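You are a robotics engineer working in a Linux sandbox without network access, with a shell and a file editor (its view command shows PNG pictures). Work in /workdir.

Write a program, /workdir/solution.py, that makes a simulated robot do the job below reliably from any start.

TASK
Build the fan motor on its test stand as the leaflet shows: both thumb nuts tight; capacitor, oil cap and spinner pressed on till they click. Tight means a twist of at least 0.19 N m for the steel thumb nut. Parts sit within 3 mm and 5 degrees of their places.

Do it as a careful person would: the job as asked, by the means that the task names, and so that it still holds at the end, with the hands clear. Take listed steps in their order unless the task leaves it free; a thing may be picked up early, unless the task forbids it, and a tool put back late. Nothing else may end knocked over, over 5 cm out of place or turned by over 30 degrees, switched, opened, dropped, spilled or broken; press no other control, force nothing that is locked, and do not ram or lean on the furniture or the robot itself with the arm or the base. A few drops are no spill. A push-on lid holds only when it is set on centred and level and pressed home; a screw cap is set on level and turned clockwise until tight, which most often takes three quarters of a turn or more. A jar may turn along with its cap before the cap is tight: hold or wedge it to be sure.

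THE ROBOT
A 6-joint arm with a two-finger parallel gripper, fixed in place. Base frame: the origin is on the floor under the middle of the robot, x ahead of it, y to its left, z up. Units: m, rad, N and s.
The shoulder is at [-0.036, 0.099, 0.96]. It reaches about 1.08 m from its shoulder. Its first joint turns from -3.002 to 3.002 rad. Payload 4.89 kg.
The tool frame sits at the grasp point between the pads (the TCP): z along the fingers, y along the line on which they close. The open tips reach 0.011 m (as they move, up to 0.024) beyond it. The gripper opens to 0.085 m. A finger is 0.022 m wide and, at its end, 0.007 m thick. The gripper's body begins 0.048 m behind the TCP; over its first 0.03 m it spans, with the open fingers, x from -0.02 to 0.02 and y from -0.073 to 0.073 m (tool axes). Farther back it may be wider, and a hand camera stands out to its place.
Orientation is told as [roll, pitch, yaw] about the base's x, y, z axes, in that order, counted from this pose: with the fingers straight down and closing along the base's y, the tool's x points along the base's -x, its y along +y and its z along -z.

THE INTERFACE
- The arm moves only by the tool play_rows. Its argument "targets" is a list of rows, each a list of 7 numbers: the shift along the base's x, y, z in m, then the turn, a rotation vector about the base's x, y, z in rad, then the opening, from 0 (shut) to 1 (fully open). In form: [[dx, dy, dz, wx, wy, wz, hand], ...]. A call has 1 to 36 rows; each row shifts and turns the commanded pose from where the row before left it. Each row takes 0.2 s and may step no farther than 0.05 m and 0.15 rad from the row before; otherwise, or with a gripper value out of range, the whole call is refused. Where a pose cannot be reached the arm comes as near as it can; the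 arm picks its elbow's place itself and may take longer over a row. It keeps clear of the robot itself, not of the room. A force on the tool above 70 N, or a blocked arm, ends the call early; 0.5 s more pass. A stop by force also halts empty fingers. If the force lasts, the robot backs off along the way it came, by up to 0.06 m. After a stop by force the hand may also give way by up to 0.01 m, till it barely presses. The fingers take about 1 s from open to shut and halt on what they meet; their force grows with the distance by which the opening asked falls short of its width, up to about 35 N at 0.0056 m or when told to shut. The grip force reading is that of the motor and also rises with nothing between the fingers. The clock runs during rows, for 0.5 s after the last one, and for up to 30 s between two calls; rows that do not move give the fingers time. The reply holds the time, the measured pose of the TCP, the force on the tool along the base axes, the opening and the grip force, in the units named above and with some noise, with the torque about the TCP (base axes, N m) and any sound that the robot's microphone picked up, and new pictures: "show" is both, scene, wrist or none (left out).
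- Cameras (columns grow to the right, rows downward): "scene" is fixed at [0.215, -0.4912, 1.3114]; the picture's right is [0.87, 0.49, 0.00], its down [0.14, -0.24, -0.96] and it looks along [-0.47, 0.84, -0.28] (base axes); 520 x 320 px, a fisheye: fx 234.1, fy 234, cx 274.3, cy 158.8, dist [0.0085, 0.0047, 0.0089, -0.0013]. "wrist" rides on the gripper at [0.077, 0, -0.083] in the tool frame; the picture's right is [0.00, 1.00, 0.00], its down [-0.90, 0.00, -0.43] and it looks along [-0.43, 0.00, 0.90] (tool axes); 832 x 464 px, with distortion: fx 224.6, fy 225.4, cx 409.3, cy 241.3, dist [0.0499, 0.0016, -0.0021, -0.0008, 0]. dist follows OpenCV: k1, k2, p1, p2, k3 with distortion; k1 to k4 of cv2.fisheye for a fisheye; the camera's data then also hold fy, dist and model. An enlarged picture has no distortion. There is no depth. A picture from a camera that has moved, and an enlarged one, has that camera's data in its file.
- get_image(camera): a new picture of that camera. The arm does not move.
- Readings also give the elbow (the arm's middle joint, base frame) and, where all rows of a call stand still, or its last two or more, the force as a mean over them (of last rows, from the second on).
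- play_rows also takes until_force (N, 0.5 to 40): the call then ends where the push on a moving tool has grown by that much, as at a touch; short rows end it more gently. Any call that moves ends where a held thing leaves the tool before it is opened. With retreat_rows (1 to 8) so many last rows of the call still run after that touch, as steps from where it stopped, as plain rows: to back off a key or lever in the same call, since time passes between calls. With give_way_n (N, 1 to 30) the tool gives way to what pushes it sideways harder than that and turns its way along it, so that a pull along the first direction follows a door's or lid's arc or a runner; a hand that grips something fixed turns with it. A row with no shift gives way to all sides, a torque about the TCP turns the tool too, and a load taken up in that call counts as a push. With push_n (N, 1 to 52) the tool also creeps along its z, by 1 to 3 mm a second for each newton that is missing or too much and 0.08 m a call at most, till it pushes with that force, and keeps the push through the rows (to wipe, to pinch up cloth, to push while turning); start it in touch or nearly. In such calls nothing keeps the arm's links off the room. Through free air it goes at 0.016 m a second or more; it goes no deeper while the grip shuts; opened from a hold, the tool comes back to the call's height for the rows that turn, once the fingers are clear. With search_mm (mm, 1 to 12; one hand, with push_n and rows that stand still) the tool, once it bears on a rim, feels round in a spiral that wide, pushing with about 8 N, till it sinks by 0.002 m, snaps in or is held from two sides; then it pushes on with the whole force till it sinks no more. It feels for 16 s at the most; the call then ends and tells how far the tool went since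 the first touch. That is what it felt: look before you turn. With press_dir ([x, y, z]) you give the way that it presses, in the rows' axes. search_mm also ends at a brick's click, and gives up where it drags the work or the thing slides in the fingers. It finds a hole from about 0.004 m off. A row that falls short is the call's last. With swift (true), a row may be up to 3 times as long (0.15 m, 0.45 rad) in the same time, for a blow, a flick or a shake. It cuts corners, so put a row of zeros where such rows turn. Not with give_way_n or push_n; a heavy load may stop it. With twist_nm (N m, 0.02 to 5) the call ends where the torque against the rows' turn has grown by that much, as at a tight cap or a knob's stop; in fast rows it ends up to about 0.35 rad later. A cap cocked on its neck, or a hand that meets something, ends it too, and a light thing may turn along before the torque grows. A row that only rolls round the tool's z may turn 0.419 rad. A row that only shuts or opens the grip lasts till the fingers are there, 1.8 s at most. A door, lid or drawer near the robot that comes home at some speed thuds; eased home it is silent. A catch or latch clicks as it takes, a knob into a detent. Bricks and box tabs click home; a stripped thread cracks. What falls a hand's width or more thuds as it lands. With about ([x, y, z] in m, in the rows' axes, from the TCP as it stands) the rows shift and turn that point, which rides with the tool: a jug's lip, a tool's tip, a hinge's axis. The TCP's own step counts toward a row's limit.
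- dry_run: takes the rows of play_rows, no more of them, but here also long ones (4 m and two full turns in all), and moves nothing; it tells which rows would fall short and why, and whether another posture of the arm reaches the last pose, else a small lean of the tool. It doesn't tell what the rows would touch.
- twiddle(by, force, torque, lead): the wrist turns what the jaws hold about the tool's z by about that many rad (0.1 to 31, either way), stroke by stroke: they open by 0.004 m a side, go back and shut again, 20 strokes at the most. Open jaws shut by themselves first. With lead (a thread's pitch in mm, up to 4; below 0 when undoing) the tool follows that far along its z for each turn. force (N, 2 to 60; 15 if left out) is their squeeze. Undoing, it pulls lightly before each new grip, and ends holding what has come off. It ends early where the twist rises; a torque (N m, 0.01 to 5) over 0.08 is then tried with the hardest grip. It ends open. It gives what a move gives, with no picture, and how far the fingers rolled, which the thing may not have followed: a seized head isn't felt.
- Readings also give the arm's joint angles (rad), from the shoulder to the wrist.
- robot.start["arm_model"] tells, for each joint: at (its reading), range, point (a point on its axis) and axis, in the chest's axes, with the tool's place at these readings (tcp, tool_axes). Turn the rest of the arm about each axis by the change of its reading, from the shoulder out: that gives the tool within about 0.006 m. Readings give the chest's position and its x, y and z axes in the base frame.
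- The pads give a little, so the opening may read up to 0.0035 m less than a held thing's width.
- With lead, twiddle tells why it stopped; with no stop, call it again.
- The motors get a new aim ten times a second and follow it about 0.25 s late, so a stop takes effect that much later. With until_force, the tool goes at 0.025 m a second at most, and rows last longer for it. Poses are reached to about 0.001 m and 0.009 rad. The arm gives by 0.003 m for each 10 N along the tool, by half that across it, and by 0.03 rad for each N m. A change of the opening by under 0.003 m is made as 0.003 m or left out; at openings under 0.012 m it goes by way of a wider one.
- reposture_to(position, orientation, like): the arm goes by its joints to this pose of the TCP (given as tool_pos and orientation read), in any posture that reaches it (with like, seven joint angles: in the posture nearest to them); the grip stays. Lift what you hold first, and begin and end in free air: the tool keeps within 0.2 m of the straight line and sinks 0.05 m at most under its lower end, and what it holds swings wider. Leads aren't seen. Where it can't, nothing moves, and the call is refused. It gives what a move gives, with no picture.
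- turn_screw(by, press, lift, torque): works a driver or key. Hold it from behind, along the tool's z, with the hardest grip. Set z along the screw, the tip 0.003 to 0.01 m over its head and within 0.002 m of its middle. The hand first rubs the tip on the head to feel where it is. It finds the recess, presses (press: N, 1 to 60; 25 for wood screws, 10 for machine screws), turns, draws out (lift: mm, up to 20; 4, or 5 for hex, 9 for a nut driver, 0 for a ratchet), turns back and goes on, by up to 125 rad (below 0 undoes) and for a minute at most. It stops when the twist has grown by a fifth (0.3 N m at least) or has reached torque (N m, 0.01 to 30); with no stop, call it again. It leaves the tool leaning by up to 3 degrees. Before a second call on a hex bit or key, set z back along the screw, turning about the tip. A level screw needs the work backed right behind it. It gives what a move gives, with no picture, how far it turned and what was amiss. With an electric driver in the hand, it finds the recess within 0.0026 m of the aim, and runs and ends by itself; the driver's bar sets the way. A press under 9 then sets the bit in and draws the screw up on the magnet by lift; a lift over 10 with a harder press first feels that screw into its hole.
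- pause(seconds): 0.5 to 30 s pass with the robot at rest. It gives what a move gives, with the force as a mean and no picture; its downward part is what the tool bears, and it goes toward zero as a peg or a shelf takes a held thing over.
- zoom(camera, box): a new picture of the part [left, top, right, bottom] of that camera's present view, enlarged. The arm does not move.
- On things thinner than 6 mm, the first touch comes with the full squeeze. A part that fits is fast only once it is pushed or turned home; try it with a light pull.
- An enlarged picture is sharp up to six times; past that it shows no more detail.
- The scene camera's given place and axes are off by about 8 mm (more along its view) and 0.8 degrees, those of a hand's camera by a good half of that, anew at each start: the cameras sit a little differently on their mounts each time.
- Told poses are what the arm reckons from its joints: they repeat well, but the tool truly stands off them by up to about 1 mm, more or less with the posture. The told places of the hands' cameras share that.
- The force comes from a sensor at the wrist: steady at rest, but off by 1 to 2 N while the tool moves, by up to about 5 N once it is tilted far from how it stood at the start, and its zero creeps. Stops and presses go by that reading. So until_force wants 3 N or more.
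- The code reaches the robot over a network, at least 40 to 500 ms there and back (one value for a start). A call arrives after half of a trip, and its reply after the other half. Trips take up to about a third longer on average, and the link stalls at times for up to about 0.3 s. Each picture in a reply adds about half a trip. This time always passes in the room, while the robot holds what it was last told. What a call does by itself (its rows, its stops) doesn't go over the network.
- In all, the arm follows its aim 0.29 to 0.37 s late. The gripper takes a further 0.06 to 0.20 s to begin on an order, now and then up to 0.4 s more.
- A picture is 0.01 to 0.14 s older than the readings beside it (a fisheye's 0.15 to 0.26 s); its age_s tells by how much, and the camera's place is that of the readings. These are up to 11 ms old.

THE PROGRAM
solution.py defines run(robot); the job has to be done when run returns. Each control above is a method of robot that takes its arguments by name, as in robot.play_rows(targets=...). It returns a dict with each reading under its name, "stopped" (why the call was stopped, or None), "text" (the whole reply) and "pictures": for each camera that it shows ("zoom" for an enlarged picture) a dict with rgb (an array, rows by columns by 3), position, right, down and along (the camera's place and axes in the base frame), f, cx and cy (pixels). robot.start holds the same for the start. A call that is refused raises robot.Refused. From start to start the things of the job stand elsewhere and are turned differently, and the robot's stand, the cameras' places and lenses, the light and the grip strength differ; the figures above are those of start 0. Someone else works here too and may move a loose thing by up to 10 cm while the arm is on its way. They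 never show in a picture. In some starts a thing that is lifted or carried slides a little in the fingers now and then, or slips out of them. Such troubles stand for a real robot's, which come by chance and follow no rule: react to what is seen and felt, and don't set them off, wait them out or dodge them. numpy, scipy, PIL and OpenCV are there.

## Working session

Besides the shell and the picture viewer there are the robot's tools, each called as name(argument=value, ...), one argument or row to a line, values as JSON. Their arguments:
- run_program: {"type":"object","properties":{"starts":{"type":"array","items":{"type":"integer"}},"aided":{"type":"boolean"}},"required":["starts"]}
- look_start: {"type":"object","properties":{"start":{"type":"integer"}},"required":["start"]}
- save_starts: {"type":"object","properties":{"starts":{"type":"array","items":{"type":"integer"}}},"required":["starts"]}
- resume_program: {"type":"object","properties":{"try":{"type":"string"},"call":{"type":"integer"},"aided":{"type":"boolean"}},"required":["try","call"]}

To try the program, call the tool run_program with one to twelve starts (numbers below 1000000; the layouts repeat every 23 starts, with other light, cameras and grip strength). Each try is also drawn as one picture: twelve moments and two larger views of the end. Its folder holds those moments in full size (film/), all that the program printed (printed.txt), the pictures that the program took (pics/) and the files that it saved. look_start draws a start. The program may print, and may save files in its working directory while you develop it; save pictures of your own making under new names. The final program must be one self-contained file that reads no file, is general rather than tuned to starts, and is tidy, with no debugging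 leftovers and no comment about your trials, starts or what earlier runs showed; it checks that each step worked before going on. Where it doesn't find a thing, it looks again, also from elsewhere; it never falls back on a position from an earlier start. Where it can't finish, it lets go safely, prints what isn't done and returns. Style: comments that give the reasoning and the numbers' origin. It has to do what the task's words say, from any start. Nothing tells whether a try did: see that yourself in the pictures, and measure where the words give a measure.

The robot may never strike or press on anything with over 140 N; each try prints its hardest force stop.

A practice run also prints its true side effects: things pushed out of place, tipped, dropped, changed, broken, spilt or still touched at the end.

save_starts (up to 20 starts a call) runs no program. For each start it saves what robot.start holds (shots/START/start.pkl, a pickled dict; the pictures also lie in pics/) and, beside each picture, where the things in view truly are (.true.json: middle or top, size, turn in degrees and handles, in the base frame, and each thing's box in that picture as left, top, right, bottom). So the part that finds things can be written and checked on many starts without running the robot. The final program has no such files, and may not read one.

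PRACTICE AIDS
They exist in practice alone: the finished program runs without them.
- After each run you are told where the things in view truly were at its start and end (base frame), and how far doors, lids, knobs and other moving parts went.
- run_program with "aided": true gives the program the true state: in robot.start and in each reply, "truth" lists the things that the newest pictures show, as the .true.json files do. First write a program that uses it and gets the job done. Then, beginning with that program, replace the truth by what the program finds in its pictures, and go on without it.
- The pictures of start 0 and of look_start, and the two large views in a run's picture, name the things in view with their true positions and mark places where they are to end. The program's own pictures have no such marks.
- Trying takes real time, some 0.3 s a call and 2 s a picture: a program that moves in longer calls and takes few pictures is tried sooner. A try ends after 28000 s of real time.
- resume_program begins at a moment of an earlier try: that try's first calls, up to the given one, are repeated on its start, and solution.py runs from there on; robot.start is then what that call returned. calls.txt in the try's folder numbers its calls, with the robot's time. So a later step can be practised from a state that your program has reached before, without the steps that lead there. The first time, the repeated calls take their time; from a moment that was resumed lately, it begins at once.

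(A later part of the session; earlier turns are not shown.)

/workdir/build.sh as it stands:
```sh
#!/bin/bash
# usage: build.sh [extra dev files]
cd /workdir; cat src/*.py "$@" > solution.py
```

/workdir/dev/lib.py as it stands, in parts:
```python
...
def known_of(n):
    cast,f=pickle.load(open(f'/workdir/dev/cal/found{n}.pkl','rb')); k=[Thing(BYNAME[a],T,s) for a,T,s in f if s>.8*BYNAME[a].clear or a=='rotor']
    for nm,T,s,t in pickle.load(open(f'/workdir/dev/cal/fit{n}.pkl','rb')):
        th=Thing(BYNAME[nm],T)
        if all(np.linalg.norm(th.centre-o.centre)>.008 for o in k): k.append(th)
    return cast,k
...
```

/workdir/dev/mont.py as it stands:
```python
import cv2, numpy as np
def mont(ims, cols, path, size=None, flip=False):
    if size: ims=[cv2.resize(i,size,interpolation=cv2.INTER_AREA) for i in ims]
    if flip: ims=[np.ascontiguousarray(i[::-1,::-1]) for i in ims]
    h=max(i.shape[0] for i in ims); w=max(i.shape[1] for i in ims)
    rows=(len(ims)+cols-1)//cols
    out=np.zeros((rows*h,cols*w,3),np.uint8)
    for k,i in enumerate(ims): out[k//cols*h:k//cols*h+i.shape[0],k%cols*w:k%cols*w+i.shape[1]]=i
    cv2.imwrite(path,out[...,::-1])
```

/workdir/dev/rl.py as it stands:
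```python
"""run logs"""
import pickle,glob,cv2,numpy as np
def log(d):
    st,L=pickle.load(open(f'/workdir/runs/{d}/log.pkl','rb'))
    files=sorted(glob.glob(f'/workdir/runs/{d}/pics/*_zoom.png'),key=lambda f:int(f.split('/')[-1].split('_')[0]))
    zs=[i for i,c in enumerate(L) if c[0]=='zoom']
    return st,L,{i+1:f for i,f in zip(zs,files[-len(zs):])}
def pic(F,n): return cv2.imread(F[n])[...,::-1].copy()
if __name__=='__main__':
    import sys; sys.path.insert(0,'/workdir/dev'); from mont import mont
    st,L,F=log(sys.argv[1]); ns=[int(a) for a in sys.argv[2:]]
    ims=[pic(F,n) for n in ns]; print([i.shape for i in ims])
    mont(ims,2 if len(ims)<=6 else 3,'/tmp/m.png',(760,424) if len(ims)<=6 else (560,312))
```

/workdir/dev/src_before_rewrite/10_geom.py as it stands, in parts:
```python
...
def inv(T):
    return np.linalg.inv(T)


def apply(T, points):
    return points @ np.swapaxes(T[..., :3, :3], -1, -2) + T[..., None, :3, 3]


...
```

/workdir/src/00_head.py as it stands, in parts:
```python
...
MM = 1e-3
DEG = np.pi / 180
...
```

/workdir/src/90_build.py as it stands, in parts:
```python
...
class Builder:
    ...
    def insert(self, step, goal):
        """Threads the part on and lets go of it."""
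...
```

View /tmp/m.png

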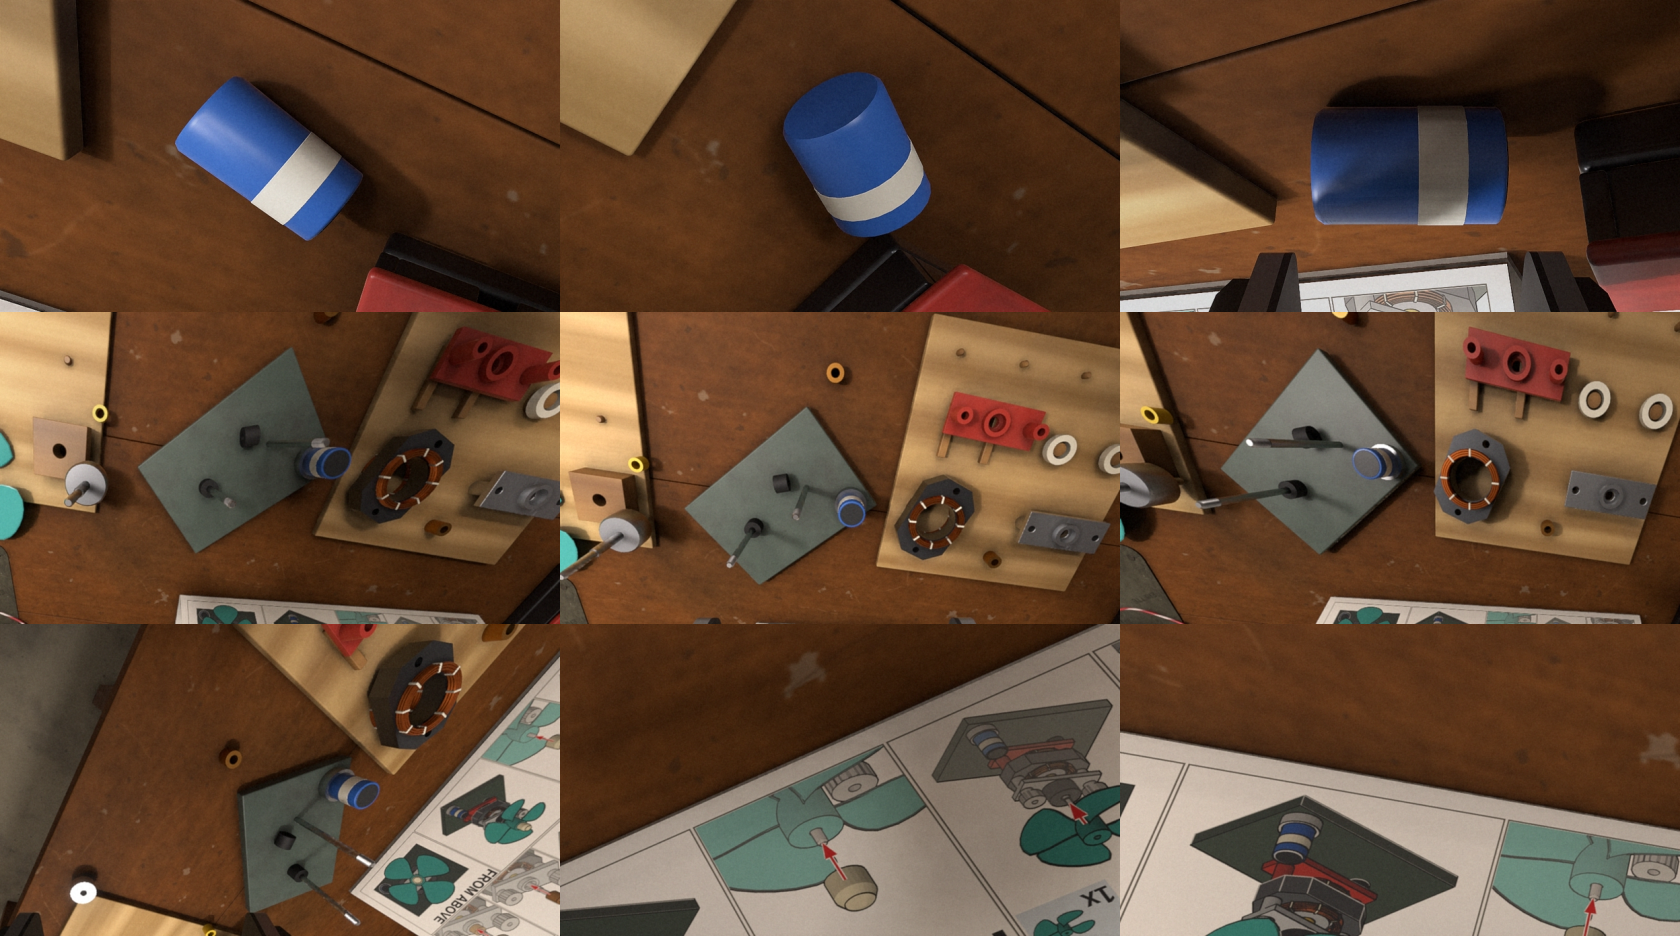

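```bash
cd /workdir/dev && python3 -c "
from rl import log
st,L,F=log('028_start43'); print([k for k in F if 255<k<445])"; cd ..; python3 - <<'E'
import sys; sys.path.insert(0,'/workdir/dev')
from rl import *
from mont import mont
st,L,F=log('028_start43'); ks=[k for k in F if 257<k<285][:6]; print(ks)
mont([pic(F,n) for n in ks],2,'/tmp/m.png',(760,424))
E
```

```text
[261, 264, 274, 277, 280, 284, 289, 292, 297, 298, 311, 314, 324, 327, 330, 334, 339, 342, 347, 355, 358, 362, 365, 369, 370, 383, 386, 396, 398, 401, 405, 410, 413, 418, 419, 437, 440, 443]
[261, 264, 274, 277, 280, 284]
```

View /tmp/m.png

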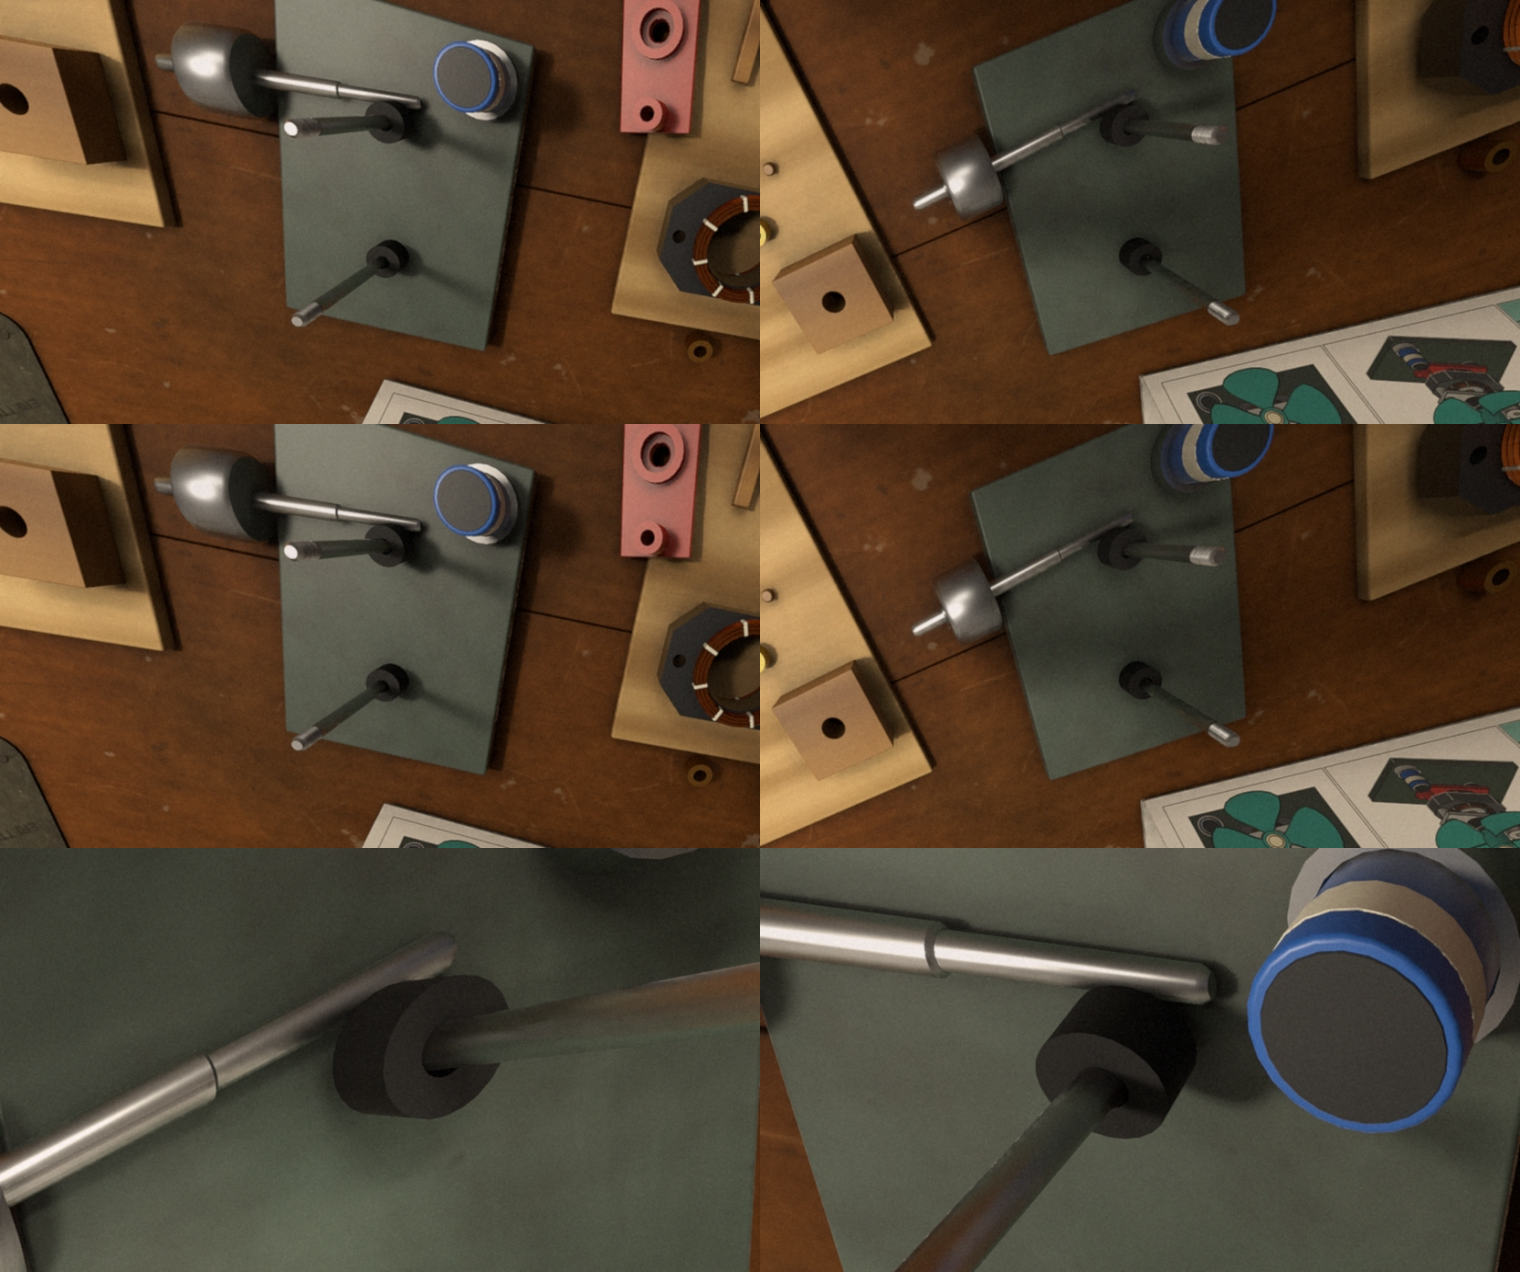

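```bash
cd /workdir/dev && cat t27.py | head -50; cat ws.py | head -40; cat ../src/50_parts.py
```

```text
from draw import *
def desc(m,kin):
    if m is None: return 'None'
    G=inv(m.start)@m.pick
    return 'c%.1f w%.0f phi%.0f pick %.0f place %.0f'%(m.cost,m.grip.width/MM,angle(G[:3,2],-UP)/DEG,angle(m.pick[:3,2],-UP)/DEG,angle(m.place[:3,2],-UP)/DEG)
def world(n):
    f=f'dev/cal/ground{n}.pkl'; cast,k=known_of(n)
    st=pickle.load(open(f'shots/{n}/start.pkl','rb')); kin=Kinematics(st)
    if os.path.exists(f):
        g=Ground.__new__(Ground); g.__dict__=pickle.load(open(f,'rb')); g.grid=Grid(k[0].pose[:3,3]-.62,k[0].pose[:3,3]+.62,1.5*MM)
    else:
        d=load(n); g=Ground(kin,Search(d['survey'],d['z'],cast,k),k[0].pose[:3,3]); pickle.dump({a:b for a,b in g.__dict__.items() if a!='grid'},open(f,'wb'))
    return kin,g,k
if __name__=='__main__':
  for n in [int(a) for a in sys.argv[1:]]:
    kin,g,k=world(n); S=k[0].pose; done=[]; t0=time.time(); out=[]
    for step in STEPS:
        c=[t for t in k if t.kind is step.kind and t not in done]
        if not c: out.append('%s missing'%step.kind.name); k.append(Thing(step.kind,S@step.place)); done.append(k[-1]); continue
        th=c[0]
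        for a in range(4):
            t1=time.time(); ter=Terrain(kin,g,[t for t in k if t is not th])
            m,direct=plan(ter,th,step.goals(S),step.rise-step.turns+.008)
            info='%s r%.2f tilt%.0f: %s t%.0f'%(th.kind.name,np.linalg.norm((th.centre-kin.base)[:2]),angle(th.pose[:3,2],UP)/DEG,desc(m,kin),time.time()-t1)
            if not direct:
                tl=angle(m.goal[:3,2],UP)/DEG; out.append(info+' STAGE %.0f'%tl); th.pose=m.goal if tl>30 else shift(*m.goal[:2,3],g.level)
            else:
                if m is None or m.cost>9 or th.kind is FELT and m.cost>5.5 or angle(m.place[:3,2],-UP)>.9 or angle(m.pick[:3,2],-UP)>.9: out.append(info+(' FAIL' if m is None else ''))
                break
        th.pose=S@step.place; done.append(th)
    print(n,'t%.0f'%(time.time()-t0)); print('\n'.join('    '+o for o in out),flush=True)
"""a run's world at a step"""
from st import *
BYNAME.update({b.name:b for b in BOARDS})
def world(d,k):
    st=pickle.load(open(f'/workdir/runs/{d}/state{k}.pkl','rb')); things=[]
    for a,T,s,f in st['things']: t=Thing(BYNAME[a],T,s); t.fitted=f; things.append(t)
    g=Ground.__new__(Ground); g.grid=Grid.__new__(Grid)
    g.level,g.grid.__dict__,g.bare,g.top=pickle.load(open(f'/workdir/runs/{d}/ground.pkl','rb'))
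    n=int(d.split('start')[1])%23
    kin=Kinematics(pickle.load(open(f'/workdir/shots/{n}/start.pkl','rb')))
    return kin,g,things
def hmap(ter,c,r,size=800):
    im=cv2.applyColorMap(np.uint8(255*np.sqrt(np.clip((ter.top-ter.ground.level)/.15,0,1))),cv2.COLORMAP_JET)
    k=size/(2*r/ter.grid.cell); o=ter.grid.cells(c)-size/2/k
    return cv2.warpAffine(im,k*np.c_[np.eye(2),-o],(size,size),flags=cv2.INTER_NEAREST),lambda p:(ter.grid.cells(p)-o)*k
def desc(m):
    if m is None: return 'None'
    G=inv(m.start)@m.pick
    return 'c%.1f w%.0f phi%.0f pick %.0f place %.0f'%(m.cost,m.grip.width/MM,angle(G[:3,2],-UP)/DEG,angle(m.pick[:3,2],-UP)/DEG,angle(m.place[:3,2],-UP)/DEG)
if __name__=='__main__':
    kin,g,things=world(sys.argv[1],int(sys.argv[2])); ter=Terrain(kin,g,things); im,_=hmap(ter,things[0].centre,.5,1000); cv2.imwrite('/tmp/a.png',im[::-1])
# ----------------------------------------------------------------- the parts
# Sizes in mm, measured on the parts themselves. Each part's origin is the middle of its foot
# as it sits in the motor, and brackets and stator have their holes on the x axis.

STUDS = (-36, 36)
SOCKET = (64, -40)


class Kind:
    """A kind of part.

    colour, patch: it shows a patch of this colour and radius (mm) around its core.
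    clear: the share of its edges that shows at least when it is in plain view.
    folds: it looks the same after a turn about z by 2 pi / folds (0: by any turn).
    reversible: it may go in either way up. fixed: it stands flat on the bench.
    vague: by how many degrees the pictures may mislead about its tilt.
    """

    def __init__(self, name, shape, colour, patch, clear, folds=0, reversible=False, fixed=False,
                 core=None, vague=2.5):
        self.name, self.shape, self.colour = name, shape, colour
        self.patch, self.clear, self.vague = patch * MM, clear, vague * DEG
        self.folds, self.reversible, self.fixed = folds, reversible, fixed
        self.core = shape.middle if core is None else core * MM * UP
        # Ranges of tilt, in lots; the likelier lots are searched first.
        if fixed:
            lots = [[(0, 0)]]
        elif folds:
            lots = [[(0, 20)], [(20, 60)], [(60, 100)]] + [[(100, 180)]] * (not reversible)
        else:
            lots = [[(0, 0), (0, 180)]]
        self.tilts = [np.array(lot) * DEG for lot in lots]

    def turns(self, least, most):
        """Rotations that cover all tilts between two angles, finely enough for a scan."""
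        fine = np.clip(6 * MM / self.shape.radius, 4 * DEG, 15 * DEG)
        step = 1.8 * fine if self.folds else fine
        most = min(most, 90 * DEG) if self.reversible else most
        axes = [np.cos(tilt) * UP + np.sin(tilt) * heading(azimuth)
                for tilt in np.linspace(least, most, int(np.ceil((most - least) / step)) + 1)
                for azimuth in np.linspace(0, 2 * np.pi, int(2 * np.pi * np.sin(tilt) / step) + 1, False)]
        tilts = swing(UP, np.array(axes) + [1e-6, 0, 0])
        yaws = np.arange(0, 2 * np.pi / self.folds, fine) if self.folds else np.zeros(1)
        return (tilts[:, None] @ spin(yaws)[:, :3, :3]).reshape(-1, 3, 3)


def ring(radius, height, bore):
    return Shape([(0, 0, radius, 0, height)], lines=[circle(bore, 0), circle(bore, height)])


def bracket(plate, posts):
    """A plate 6 thick with a bearing seat on top and a post round each hole."""
    seat = plate + 12
    return Shape([(x, 0, 7, *posts) for x in STUDS] + [(0, 0, 12, plate + 6, seat)],
                 [(octagon(88, 36), plate, plate + 6)],
                 lines=[circle(3.45, z, x) for x in STUDS for z in (0, max(posts[1], plate + 6))]
                 + [circle(8.05, seat), circle(4.7, plate)])


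def blade(quarter):
    edge = np.array([(13, 5.6, 5.3), (30, 20.4, 5.7), (47, 34.4, 6.8), (59, 37.2, 7.3),
                     (69.3, 27.6, 4.7), (74.2, 15, 2.5)])
    rim = np.vstack([edge[:1], edge * [1, -1, -1], [(76, 0, 0)], edge[::-1]]) + 10.5 * UP
    return apply(spin(quarter * np.pi / 2), rim)


STAND = Kind("test stand", Shape(
    [(x, 0, 2.9, 13, 103.5) for x in STUDS] + [(*SOCKET, 16.5, 13, 23.8)],
    [(octagon(169.6, 120), 0, 13)], lines=[circle(13.2, 23.8) + [*SOCKET, 0]]),
    "slate", 60, 0.58, folds=1, fixed=True, core=4)
# The two boards that the parts are laid out on, with their pegs, rails, posts and block.
BOARDS = (
    Kind("stator board", Shape(
        [(x, -100, 2.5, 9, 17) for x in (-90, -30, 30, 90)] + [(x, -35, 7, 9, 15) for x in (-90, -30)],
        [(octagon(240, 249.6), 0, 9)] + [(octagon(8, 50) + (x, -35), 9, 16) for x in (38, 82)]),
        "pine", 90, 0.4, folds=1, fixed=True, core=2),
    Kind("rotor board", Shape(
        [(-90, 0.5, 3, 9, 17), (40, 55.5, 2.7, 9, 19.5)],
        [(octagon(249.6, 269), 0, 9), (octagon(50, 50) + (-90, 76), 9, 30.5)],
        lines=[circle(6.5, 30.5) + (-90, 76, 0)]), "pine", 90, 0.4, folds=1, fixed=True, core=2))
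CAPACITOR = Kind("capacitor", Shape(
    [(0, 0, 13, 0.6, 39.3)], lines=[circle(13, 21.6), circle(13, 32), circle(11.1, 39.9)]),
    "blue", 20, 0.62)
MOUNT = Kind("rubber mount", ring(9, 14, 3.4), "grey", 9, 0.7, reversible=True)
REAR = Kind("red bracket", bracket(0, (6, 24)), "red", 30, 0.65, folds=2, core=8)
BEARING = Kind("bearing", ring(7.8, 14, 4.1), "bronze", 8, 0.7, reversible=True)
FELT = Kind("felt ring", ring(14, 7, 8.1), "white", 14, 0.8, reversible=True)
STATOR = Kind("stator", Shape(
    [(0, 0, 27.7, 0.5, 7), (0, 0, 27.7, 25, 31.5)], [(octagon(86, 58, 15), 7, 25)],
    lines=[circle(3.45, z, x) for x in STUDS for z in (7, 25)] + [circle(21.3, z) for z in (0.5, 31.5)]),
    "copper", 34, 0.55, folds=2, reversible=True, core=20)
ROTOR = Kind("rotor", Shape(
    [(0, 0, 3.6, 0, 19), (0, 0, 18.6, 19, 43), (0, 0, 3.8, 43, 81), (0, 0, 2.7, 81, 120)]),
    "grey", 22, 0.47, core=33)
SPACER = Kind("spacer", ring(7.1, 11, 4.2), "yellow", 8, 0.7, reversible=True)
FRONT = Kind("silver bracket", bracket(15, (0, 15)), "grey", 30, 0.62, folds=2, core=16)
NUT = Kind("thumb nut", Shape(
    [(0, 0, 7, 0, 8), (0, 0, 12.5, 8, 19)], lines=[circle(3.2, 0), circle(3.2, 19)]),
    "grey", 12, 0.68, core=13)
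CAP = Kind("oil cap", Shape(
    [(0, 0, 17.15, 0, 17)], lines=[circle(4.8, 17), circle(14.5, 0)]), "grey", 17, 0.75)
FAN = Kind("fan blade", Shape(
    [(0, 0, 15, 0, 28)], lines=[circle(3, 0), circle(3, 28)], sheets=[blade(k) for k in range(4)]),
    "teal", 65, 0.62, folds=4, core=5)
SPINNER = Kind("spinner", Shape(
    [(0, 0, 11, 0, 11.5)], dome=(11, 11.5, 20.3), lines=[circle(3, 0)]), "white", 11, 0.62,
    vague=22)

# The kit in the order of search: bold and plain things first, so that they cannot be taken for others.
KIT = ((FAN, 1), (REAR, 1), (CAPACITOR, 1), (SPACER, 1), (FELT, 2), (STATOR, 1), (FRONT, 1),
       (CAP, 1), (ROTOR, 1), (NUT, 2), (MOUNT, 2), (SPINNER, 1), (BEARING, 2))
```

```bash
cd /workdir && cat src/55_find.py
```

```text
# ------------------------------------------------------------- finding parts
# A colour is told by a = log(red / green) and b = log(green / blue). Shade hardly changes
# them, and a colour cast only shifts them; they are shifted back until felt is at (0, 0).

LEVEL = np.diag([30, 30, 30, 1e5, 1e5, 2.0])    # holds a fit upright
FLAT = np.diag([30, 30, 1e5, 1e5, 1e5, 2.0])    # and at its height, too
BENCH_COLOUR = np.array([0.40, 0.43])
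STAND_COLOUR = np.array([-0.13, -0.03])
COLOURS = {
    "slate": lambda a, b: (abs(a + 0.135) < 0.05) & (abs(b + 0.03) < 0.065),
    "grey": lambda a, b: (abs(a + 0.005) < 0.075) & (abs(b + 0.105) < 0.09),
    "white": lambda a, b: (abs(a) < 0.07) & (abs(b - 0.02) < 0.085),
    "red": lambda a, b: (a > 0.45) & (b < 0.25 * a),
    "teal": lambda a, b: (a < -0.3) & (abs(b + 0.05) < 0.15),
    "blue": lambda a, b: b < -0.3,
    "yellow": lambda a, b: (abs(a - 0.15) < 0.19) & (b > a + 0.45),
    "bronze": lambda a, b: (a > 0.25) & (b > a + 0.19) & (b < a + 0.7),
    "copper": lambda a, b: (a > 0.5) & (b > 0.55 * a) & (b < a + 0.2),
    "pine": lambda a, b: (abs(a - 0.16) < 0.1) & (abs(b - 0.27) < 0.15),
    "wood": lambda a, b: (a > 0.085) & (b > 0.45 * a + 0.08),
    "bench": lambda a, b: (a > 0.26) & (b > 0.45 * a + 0.08),
}


def chroma(rgb):
    tone = np.log(cv2.GaussianBlur(rgb.astype(np.float32), (0, 0), 1.3) + 8)
    return tone[..., :2] - tone[..., 1:]


def cast_by_bench(pictures):
    """The colour cast, from the commonest brown in some pictures: that of the bench top."""
    colours = np.vstack([chroma(rgb)[::4, ::4].reshape(-1, 2) for rgb in pictures])
    middle = BENCH_COLOUR + [0.05, 0.12]    # workshop light is warm
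    for radius in (0.2, 0.15, 0.1):
        near = np.linalg.norm(colours - middle, axis=1) < radius
        middle = np.median(colours[near], axis=0) if near.any() else middle
    return middle - BENCH_COLOUR


def cast_by_stand(views, stand):
    """The colour cast, more exactly, from the stand's plain plate."""
    spots = apply(stand, np.mgrid[-70:71:10, -45:46:10, 13:14].reshape(3, -1).T * MM)
    seen = [sample(chroma(view.rgb), view.project(spots)[None])[0][view.shows(view.project(spots))]
            for view in views]
    return np.median(np.vstack(seen), axis=0) - STAND_COLOUR


def paints(rgb, cast):
    """For each colour, the pixels that have it. Glare has no colour: it is steel or pale pine."""
    a, b = np.moveaxis(chroma(rgb) - cast, -1, 0)
    masks = {name: np.uint8(test(a, b)) for name, test in COLOURS.items()}
    masks["grey"] |= (rgb.min(2) > 240) | (rgb.min(2) > 215) & masks["white"]
    pale = (rgb[..., 0] > 235) & (b > 0.12)
    masks["pine"] |= pale
    masks["ground"] = masks["wood"] | masks["slate"] | pale
    return masks


def disc(radius):
    return cv2.getStructuringElement(cv2.MORPH_ELLIPSE, (2 * int(radius) + 1,) * 2)


def silhouette(view, points, grow):
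    """The pixels that a thing covers, from the points of its skin."""
    mask = np.zeros(view.rgb.shape[:2], np.uint8)
    pixels = view.project(points)
    shown = view.shows(pixels, 0)
    if shown.any():
        u, v = np.rint(pixels[shown]).astype(int).T
        mask[v, u] = 1
        mask = cv2.dilate(mask, disc((grow + 1.3 * MM) * view.scale(points[shown].mean(0))))
    return mask


def best_views(views, point, radius, most=5):
    """The views that show the most of a ball, from as many sides as can be."""
    def margin(view):
        pixel = view.project(point)
        return min(*pixel, *(view.size - pixel)) / abs(view.scale(point)) / radius

    left, chosen = sorted((v for v in views if margin(v) > 0.3), key=margin, reverse=True), []
    while left and len(chosen) < most:
        chosen.append(max(left, key=lambda v: min(margin(v), 1) * min(
            [angle(v.eye - point, other.eye - point) for other in chosen] + [0.5])))
        left.remove(chosen[-1])
    return chosen


class Thing:
    """A part, a board or the stand, where it is."""

    def __init__(self, kind, T, support=1.0):
        self.kind, self.pose, self.support = kind, T, support
        self.fitted = False
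        self.relaid = False    # its last move brought it no nearer to upright

    @property
    def tilt(self):
        tilt = angle(self.pose[:3, 2], UP)
        return min(tilt, np.pi - tilt) if self.kind.reversible else tilt

    @property
    def centre(self):
        return at(self.pose, self.kind.core)

    @property
    def skin(self):
        return apply(self.pose, self.kind.shape.skin)


def screens(point, radius, things):
    """The things that may hide something of this radius at this point."""
    return [(t.kind.shape, t.pose) for t in things if t.kind not in BOARDS and np.linalg.norm(
        at(t.pose, t.kind.shape.middle) - point) < t.kind.shape.radius + radius + 0.02]


def spot_stand(view, bench):
    """Where a wide view shows a slate patch in a ring of wood, and how clearly (0 to 1)."""
    paint, middle = paints(view.rgb, cast_by_bench([view.rgb])), view.on_level(view.size / 2, bench)
    grid = Grid(middle - 0.6, middle + 0.6, 5 * MM)
    score = 1
    for mask, kernel in ((paint["slate"], disc(11)),
                         (paint["wood"] | paint["pine"], disc(28) - np.pad(disc(22), 6))):
        score = score * cv2.filter2D(np.float32(view.from_above(mask, grid, bench)), -1, kernel / kernel.sum())
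    _, best, _, cell = cv2.minMaxLoc(score)
    return best, grid.points(cell, bench)


class Search:
    """Looks for parts in a set of views: colour proposes a place, and edges decide."""

    def __init__(self, views, bench, cast, known=(), stray=0.17):
        """Parts are sought no farther than stray from the boards and the stand."""
        self.views, self.bench, self.known, self.stray = views, bench, [], stray
        # The kit is laid out no higher than the rotor board's block.
        self.ceiling = bench + 32 * MM
        corners = np.vstack([view.footprint(bench) for view in views])
        middle = np.median(corners, axis=0)
        self.grid = Grid(np.maximum(corners.min(0), middle - 0.65),
                         np.minimum(corners.max(0), middle + 0.65), 2 * MM)
        self.paint = {view: paints(view.rgb, cast) for view in views}
        self.taken = {view: np.zeros(view.rgb.shape[:2], np.uint8) for view in views}
        for thing in known:
            self.add(thing)
        self.backdrop = {view: self.wide_areas(view) for view in views}

    def add(self, thing):
        """Takes a thing as known. Parts may lie on a board, the stand's plate or the fan."""
        self.known.append(thing)
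        if thing.kind not in (FAN, *BOARDS):
            skin = thing.skin[thing.kind.shape.skin[:, 2] > (15 * MM if thing.kind is STAND else -1)]
            for view in self.views:
                self.taken[view] |= self.covered(view, thing.kind, skin)

    def covered(self, view, kind, skin):
        return silhouette(view, skin, 1 * MM)

    def wide_areas(self, view):
        """What is not wood and is wider than any part: floor, mat, leaflet, the hand itself."""
        cell = 3 * MM * view.scale(view.on_level(view.size / 2, self.bench))
        other = 1 - (self.paint[view]["ground"] | self.taken[view])
        other = cv2.resize(np.float32(other), None, fx=1 / cell, fy=1 / cell, interpolation=cv2.INTER_AREA)
        wide = np.uint8(cv2.GaussianBlur(other * (1 - cv2.resize(
            self.paint[view]["teal"], other.shape[::-1])), (0, 0), 8) > 0.66)
        joined = cv2.morphologyEx(np.uint8(other > 0.5), cv2.MORPH_OPEN, disc(1))
        for _ in range(24):
            wide = cv2.dilate(wide, np.ones((3, 3))) & joined
        return cv2.resize(cv2.dilate(wide, disc(1)), tuple(view.size), interpolation=cv2.INTER_NEAREST)

    def share(self, masks, z, grid=None):
        """For each cell at height z, the share of the views in which it is marked."""
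        grid = grid or self.grid
        seen, marked = np.zeros((2, *grid.shape), np.float32)
        for view, mask in zip(self.views, masks):
            part, cells = grid.window(view.footprint(z))
            if min(part.shape) > 0:
                flat = view.from_above(mask + 1, part, z)
                seen[cells] += flat > 0
                marked[cells] += flat > 1
        return marked / (seen + 0.5) * (seen > 1)

    def seeds(self, kind):
        """Places where the views agree on a patch of the part's colour and size, clearest first."""
        masks = [self.paint[view][kind.colour] & ~self.taken[view] for view in self.views]
        if kind.colour in ("grey", "white"):
            masks = [mask & ~self.backdrop[view] for view, mask in zip(self.views, masks)]
        levels = np.arange(self.bench + 8 * MM, self.ceiling + 32 * MM, 4 * MM)
        sigma, strength = 0.6 * kind.patch / self.grid.cell, []
        for z in levels:
            agreed = self.share(masks, z) ** 2
            strength.append(cv2.GaussianBlur(agreed, (0, 0), sigma)
                            - cv2.GaussianBlur(agreed, (0, 0), 2 * sigma))
        level, best = np.argmax(strength, axis=0), np.max(strength, axis=0)
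        peaks = (best == cv2.dilate(best, np.ones((2 * int(1.5 * sigma) + 1,) * 2))) & (best > 0.004)
        seeds = [self.grid.points([u, v], levels[level[v, u]])
                 for v, u in sorted(np.argwhere(peaks), key=lambda cell: -best[tuple(cell)])]
        homes = np.vstack([thing.skin[::20] for thing in self.known if thing.kind.fixed])
        return [seed for seed in seeds if np.linalg.norm(homes - seed, axis=1).min() < self.stray]

    def slab(self, kind):
        """The stand or a board, or None: each large patch of its colour is tried turned four ways."""
        agreed = self.share([self.paint[view][kind.colour] for view in self.views], self.bench + 0.01)
        agreed = cv2.morphologyEx(np.uint8(agreed > 0.4), cv2.MORPH_OPEN, disc(3))
        fits = []
        for contour in cv2.findContours(agreed, cv2.RETR_EXTERNAL, cv2.CHAIN_APPROX_NONE)[0]:
            middle, size, yaw = cv2.minAreaRect(contour)
            middle = self.grid.points(middle, self.bench)
            free = all(np.linalg.norm(t.centre - middle) > 0.1 for t in self.known if t.kind.fixed)
            if min(size) * self.grid.cell < 1.2 * kind.patch or not free:
                continue
            views = best_views(self.views, middle, kind.patch, 8)
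            rough = [shift(*middle) @ spin(yaw * DEG + k * np.pi / 2) for k in range(4)]
            rough += list(scan(kind.shape, kind.turns(0, 0), kind.core, middle + kind.core, 0.03, views))
            for T in rough:
                T[2, 3] = self.bench
                fits.append(fit_edges(kind.shape, T, views, 8 * MM, FLAT, rounds=8))
        if fits:
            T, support = fit_edges(kind.shape, max(fits, key=lambda fit: fit[1])[0], self.views, 3 * MM, FLAT)
            if support > 0.6 * kind.clear:
                return Thing(kind, T, support)
        return None

    def stands_out(self, thing, views):
        """Whether a thing shows its colour, and the bench or something known shows around it."""
        contrast, ground = [], []
        for view in views:
            inner = silhouette(view, thing.skin, 0) > self.taken[view]
            outer = silhouette(view, thing.skin, 7 * MM) > silhouette(view, thing.skin, 2 * MM)
            if inner.any() and outer.any():
                paint = self.paint[view]
                contrast.append(paint[thing.kind.colour][inner].mean() - paint[thing.kind.colour][outer].mean())
                ground.append((paint["ground"] | paint["teal"] | self.taken[view])[outer].mean())
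        return len(ground) > 0 and np.mean(contrast) > 0.06 and np.mean(ground) > 0.35

    def settle(self, kind, T, views):
        """Fits a rough pose; what nearly stands upright is also tried as standing quite upright."""
        shape, hiding = kind.shape, screens(at(T, kind.core), kind.shape.radius, self.known)
        reach = max(2 * MM, shape.radius / 14)
        things = [Thing(kind, *fit_edges(shape, T, views, reach, screens=hiding))]
        T = things[0].pose
        if angle(T[:3, 2], UP) < kind.vague:
            T = pose(swing(T[:3, 2], UP) @ T[:3, :3], at(T, kind.core)) @ shift(*-kind.core)
            T, support = fit_edges(shape, T, views, reach, LEVEL, hiding)
            things.append(Thing(kind, T, support + 0.03))
        return [thing for thing in things if self.rests(thing.skin)]

    def rests(self, skin):
        """Whether a part may lie there."""
        return self.bench - 2 * MM < skin[:, 2].min() < self.ceiling

    def match(self, kind, seed, tilts, views, guesses=()):
        """The pose near a seed whose edges the views bear out best, or None."""
        poses = list(guesses)
        for least, most in tilts:
            poses += list(scan(kind.shape, kind.turns(least, most), kind.core,
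                               seed - min(0.25 * kind.patch, 8 * MM) * UP, 4 * MM + 0.4 * kind.patch,
                               views, (8 if kind.folds else 4) if most else 1, self.bench))
        return max((thing for T in poses for thing in self.settle(kind, T, views)),
                   key=lambda thing: thing.support, default=None)

    def recognise(self, kind, seed, tilts, guesses=()):
        """A part of this kind near a seed, or None."""
        views = best_views(self.views, seed, kind.patch)
        best = self.match(kind, seed, tilts, views, guesses) if len(views) > 1 else None
        if best and best.support > 0.55 * kind.clear and self.stands_out(best, views):
            return best
        return None

    def find(self, kind, count, thorough):
        """Up to count parts of a kind: only clear ones, or else the best at any tilt."""
        if kind.fixed:
            return [thing for thing in [self.slab(kind)] if thing]
        seeds, found = self.seeds(kind), []
        for tilts in kind.tilts if thorough else kind.tilts[:1]:
            for seed in seeds[:count + (3 if kind.folds else 6)]:
                thing = self.recognise(kind, seed, tilts)
                if thing is None:
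                    continue
                rivals = [t for t in found if np.linalg.norm(t.centre - thing.centre) < kind.patch]
                if all(rival.support < thing.support for rival in rivals):
                    found = [t for t in found if t not in rivals] + [thing]
                found.sort(key=lambda t: -t.support)
                if len(found) >= count and found[count - 1].support > kind.clear:
                    return found[:count]
        return [thing for thing in found if thorough or thing.support > kind.clear][:count]

    def complete(self, wanted):
        """Adds what is lacking of (kind, count) pairs. Doubtful things are left till the end,
        when everything that they might be taken for is known."""
        for thorough in (False, True):
            for kind, count in wanted:
                lacking = count - sum(thing.kind is kind for thing in self.known)
                for thing in self.find(kind, lacking, thorough) if lacking > 0 else ():
                    self.add(thing)


class Quest(Search):
    """A search for one part that may have got anywhere: onto known things, or among the clutter."""

    def __init__(self, views, cast, terrain, known, kind, stray=0.17):
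        self.kind, self.terrain = kind, terrain
        super().__init__(views, terrain.ground.level, cast, known, stray)
        self.low_ceiling, self.ceiling = self.ceiling, max(thing.skin[:, 2].max() for thing in known) + 2 * MM

    def covered(self, view, kind, skin):
        """The part's colour counts even on top of known things, unless they may have it too."""
        covered = super().covered(view, kind, skin)
        return covered if self.kind.colour in ("grey", kind.colour) else covered & ~self.paint[view][self.kind.colour]

    def in_the_open(self, point):
        """The leaflet has drawings of all the parts."""
        return self.terrain.ground.top.ravel()[self.terrain.index(point)] < self.bench + 0.03

    def seeds(self, kind):
        return [seed for seed in super().seeds(kind) if self.in_the_open(seed)]

    def rests(self, skin):
        gap = (skin[:, 2] - self.terrain.top.ravel()[self.terrain.index(skin)]).min()
        return super().rests(skin) and (gap < 4 * MM or skin[:, 2].min() < self.low_ceiling)

    def match(self, kind, seed, tilts, views, guesses=()):
        """A large part's seed may be well off its middle; a poor match is still nearer to it."""
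        best = super().match(kind, seed, tilts, views, guesses)
        if best and kind.folds and best.support < 0.75 * kind.clear:
            best = super().match(kind, best.centre, tilts, views, [best.pose]) or best
        return best

    def stands_out(self, thing, views):
        """On the mat no bench shows around it, so there the edges alone must vouch for it."""
        twins = [t for t in self.known if np.linalg.norm(t.centre - thing.centre) < thing.kind.patch]
        return super().stands_out(thing, views) or thing.support > 0.75 * thing.kind.clear and not twins

    def candidates(self):
        """The best find on the open bench; then the best where the backdrop is searched as well,
        wherever it differs from the 5 cm around."""
        yield from self.find(self.kind, 1, True)
        for view in self.views:
            usual = cv2.medianBlur(view.rgb, 2 * int(0.025 * view.scale(view.on_level(view.size / 2, self.bench))) + 1)
            self.backdrop[view] &= abs(np.log((view.rgb + 8.0) / (usual + 8.0))).max(2) < 0.25
        yield from self.find(self.kind, 1, True)
```

```bash
cd /workdir && export OMP_NUM_THREADS=1 OPENBLAS_NUM_THREADS=1 && ./build.sh && cat dev/draw.py | head -30 && cat > dev/t54.py <<'E'
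from draw import *
from t27 import world
for n in range(23):
    cast,k=known_of(n); S=k[0].pose; out=[]
    for t in k[1:]:
        if t.kind.fixed: continue
        q=apply(inv(S),t.skin)/MM
        d=np.maximum(abs(q[:,0])-85,abs(q[:,1])-60)
        if d.min()<12:
            # distance to the motor footprint and socket
            dm=np.hypot(np.maximum(abs(q[:,0])-48,0),np.maximum(abs(q[:,1])-29,0)).min(); ds=np.hypot(q[:,0]-64,q[:,1]+40).min()-16.5
            out.append('%s tilt%.0f plate%.0f motor%.0f socket%.0f top%.0f'%(t.kind.name,t.tilt/DEG,d.min(),dm,ds,q[:,2].max()))
    print(n,out)
E
cd dev && python3 t54.py
```

```text
from lib import *
def overlay(view, items, crop=None, size=None, dots=True):
    im=view.rgb.copy(); off=np.zeros(2); k=1
    if crop is not None:
        c=view.project(crop[0]); h=crop[1]*view.scale(crop[0]); k=size/(2*h); off=c-h
        im=cv2.warpAffine(im,np.array([[k,0,-off[0]*k],[0,k,-off[1]*k]]),(size,size),flags=cv2.INTER_CUBIC)
    for it in items:
        S,T=it[:2]; col=it[2] if len(it)>2 else (0,255,0)
        _,px,_,ln=outline_in(view,T,*visible_edges(view,S,T))
        for u in (px[ln>0]-off)*k: cv2.circle(im,tuple(np.round(u*16).astype(int)),14,col,-1,cv2.LINE_AA,4)
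    return np.ascontiguousarray(im[::-1,::-1])
def label(im,t,y=16):
    cv2.putText(im,t,(3,y),0,.5,(0,0,0),3); cv2.putText(im,t,(3,y),0,.5,(255,255,255),1); return im
def fit_dims(make,dims,free,obs,reaches=(3,2,1.5,1,.7,.5,.5,.5)):
    """obs: list of [T, views]; joint fit of poses and dims"""
    dims=dict(dims)
    for rc in reaches:
        S=make(**dims); Ss=[make(**dict(dims,**{f:dims[f]+1e-3})) for f in free]
        n=len(free); H=np.eye(n)*1e-2; g=np.zeros(n)
        for o in obs:
            o[0]=T=fit_edges(S,o[0],o[1],rc*MM,rounds=3)[0] if rc<=1 else o[0]
            Js=[];rs=[];ws=[]
            c=at(T,S.middle)
            for v in o[1]:
                P,px,nr,ln=outline_in(v,T,*S.edges(at(inv(T),v.eye))); ok=ln>.3
                if ok.sum()<8: continue
                sc=v.scale(c); wd=max(rc*MM*sc,2); off,cl=nearest_edge(v,px[ok],nr[ok],int(np.ceil(wd)))
                cols=[]
                for S2 in Ss:
                    p2=outline_in(v,T,*S2.edges(at(inv(T),v.eye)))[1]
0 []
1 ['rotor tilt93 plate-1 motor37 socket74 top38']
2 []
3 []
4 []
5 []
6 ['rotor tilt91 plate-60 motor0 socket63 top37']
7 []
8 []
9 ['rotor tilt62 plate-27 motor5 socket47 top69']
10 []
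11 ['rotor tilt93 plate7 motor57 socket172 top37']
12 []
13 []
14 ['rotor tilt93 plate3 motor50 socket162 top37']
15 []
16 []
17 []
18 []
19 []
20 ['rotor tilt87 plate-41 motor0 socket14 top39']
21 ['rotor tilt90 plate-41 motor0 socket104 top38']
22 []
```

```bash
cd /workdir && ls runs | grep -E "_start(6|9|32|29|21|20|43|44)$"; for r in $(ls runs | grep -E "^02[0-9]_start(6|9|32|43)$"); do echo == $r; ./tr.sh $r 7 7 | cut -c1-190 | head -24; done
```

```text
010_start6
010_start9
011_start20
011_start21
025_start6
026_start32
028_start43
== 025_start6
STEP 7 rotor at call 351
 #357 confirm rotor True s0.40 [594.4 498.27 779.37] tilt91.6 yaw-157.6 |[-0.2 -1.2 0.4] tilt 91 (est 92)
 #364 hold still- s0.30/0.30 moved [-0.25 0.08 0.6] [-0.5 -0.89 0.1] |[0. 0.2 1.] tilt 91 (est 92)
 #365 take c8.9 w37.2/38.9 ff44 phi91 pick7 place0 goal [41.93 518.46 18.44] tilt90.0 yaw130.8 last look s0.42
 #369 hold still0.16 s0.25/0.49 moved [-2.39 -0.79 12.15] [3.21 -19.63 -0.48] |[-0.6 -0.1 1.3] tilt 109 (est 110)
 #373 set_down [843.79 166.26 778.3] tilt90.3 yaw176.5
 #380 confirm rotor True s0.37 [843.04 170.04 780.17] tilt94.7 yaw-87.9 |[0.1 -0.9 1.7] tilt 94 (est 95)
 #387 hold still- s0.34/0.34 moved [-0.3 0.27 -0.17] [-0.37 1.74 0.04] |[-1. -1.5 1.4] tilt 94 (est 93)
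 #388 take c6.1 w7.6/7.9 ff44 phi53 pick40 place55 goal [0. 0. 29.5] tilt0.0 yaw105.0 last look s0.46
 #393 fit_stand v1 s0.47 [-0.21 -0.2 0.] tilt0.0 yaw0.1
 #396 t800 u3.5 [0.48 -0.54 46.24] F [-1.2 -1. 2.8] Tz-0.09 w7.9 T21
 #397 t801 u3.5 [0.41 -0.47 46.24] F [-1.4 -0.9 2.9] Tz-0.11 w7.9 T4
 #398 t803 push_=3.9 [0.55 -0.47 46.24] F [-1.5 -1.2 2.2] Tz-0.11 w7.9 
 #402 t810 push_=3.9 [0.77 0.69 43.08] F [-1.6 0.8 0.5] Tz-0.11 w7.9  (x5)
 #412 fit_rotor tip [0.5 0.22 148.63] s0.50 |[1. -1.1 1.5] tilt 0 (est 0)
 #412 seat rotor -0.9 s0.50 [0.48 0.25 28.63] tilt0.0 yaw137.3 |[1. -1.1 1.5] tilt 0 (est 0)
 #412 fit DONE rotor t829 mem482 cpu23
== 026_start32
STEP 7 rotor at call 327
 #333 confirm rotor True s0.45 [612.9 569.72 769.75] tilt61.7 yaw19.5 |[-0.2 -0.7 -0.1] tilt 60 (est 62)
 #340 hold still- s0.54/0.54 moved [-0.01 0.05 0.14] [-0.26 -1.03 0.01] |[0.4 -0.2 -0.] tilt 60 (est 61)
 #341 take c6.0 w7.6/7.9 ff25 phi54 pick7 place55 goal [0. 0. 29.5] tilt0.0 yaw90.0 last look s0.42
 #350 t745 u3.5 [0.02 -0.12 29.39] F [2.2 0. 2.4] Tz0.22 w7.9 T20
 #360 fit_rotor tip [0.14 0.06 148.85] s0.51 |[0.6 -0.5 0.6] tilt 0 (est 0)
 #360 seat rotor -0.6 s0.51 [0.21 -0.62 28.85] tilt0.3 yaw45.1 |[0.6 -0.5 0.6] tilt 0 (est 0)
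 #360 fit DONE rotor t761 mem484 cpu24
== 028_start43
STEP 7 rotor at call 721
 #728 confirm rotor True s0.41 [529.48 523.59 778.91] tilt91.4 yaw51.6 |[-0.7 -0.4 0.5] tilt 91 (est 91)
 #736 hold still- s0.44/0.44 moved [-0.46 -0.15 0.96] [-0.07 -1.36 -0.04] |[-0.8 0.9 1.5] tilt 91 (est 93)
 #737 take c8.8 w37.2/38.8 ff31 phi91 pick5 place0 goal [28. 582.33 18.49] tilt90.0 yaw83.0 last look s0.39
 #739 t1471 [28.04 395.39 123.06] F [0.1 0.7 -0.7] Tz-0.02 w48.4 heard: thud 
 DROP rotor at [48.44 369.46 123.14]
 #742 set_down raised Mishap('rotor: it slipped out of the fingers')
 #749 confirm rotor False s0.41 [722.96 311.94 882.77] tilt90.0 yaw79.3 |[-41.9 30.4 -96.8] tilt 94 (est 90)
 #766 confirm rotor True s0.44 [681.08 344.13 788.62] tilt92.9 yaw-120.5 |[0.2 0. 0.4] tilt 94 (est 93)
 #766 seek rotor
 #773 hold still- s0.44/0.44 moved [0.38 -0.01 0.11] [0.58 0.49 -0.02] |[0.6 0.2 1.] tilt 94 (est 92)
 #774 take c5.7 w7.6/8.0 ff31 phi48 pick45 place48 goal [-0. -0. 29.5] tilt0.0 yaw-105.0 last look s0.43
 #779 fit_stand v1 s0.49 [-0.15 -0.32 -0.] tilt0.0 yaw0.0
 #782 t1556 u3.5 [0.85 -0.31 57.22] F [-0.4 0.1 -1.3] Tz0.07 w8.0 T9
 #783 t1559 u3.5 [1.08 -0.23 48.52] F [0. 0.4 -1.4] Tz0.07 w8.0 T14
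 #784 t1561 u3.5 [0.99 -0.27 48.44] F [0.2 -0.2 1.1] Tz0.07 w8.0 T4
 #785 t1562 push_=3.5 [1.04 -0.27 48.47] F [1.9 -1.5 1.] Tz0.08 w8.0 
 #790 t1572 push_=3.5 [-0.05 -0.1 45.21] F [-0.1 0.2 -1.8] Tz0.04 w8.0  (x6)
 #791 t1576 u3.5 [0.23 0.49 31.94] F [0.5 -0.6 -2.] Tz0.06 w8.0 T19
 #792 t1578 u3.5 [0.4 0.54 30.94] F [1.2 -0.7 -1.5] Tz0.04 w8.0 T5
 #801 fit_rotor tip [-0.36 -0.7 149.66] s0.49 |[0.1 0.4 0.6] tilt 0 (est 0)
 #801 seat rotor 0.2 s0.49 [0.46 -0.5 29.66] tilt0.4 yaw138.4 |[0.1 0.4 0.6] tilt 0 (est 0)
 #801 fit DONE rotor t1593 mem487 cpu21
```

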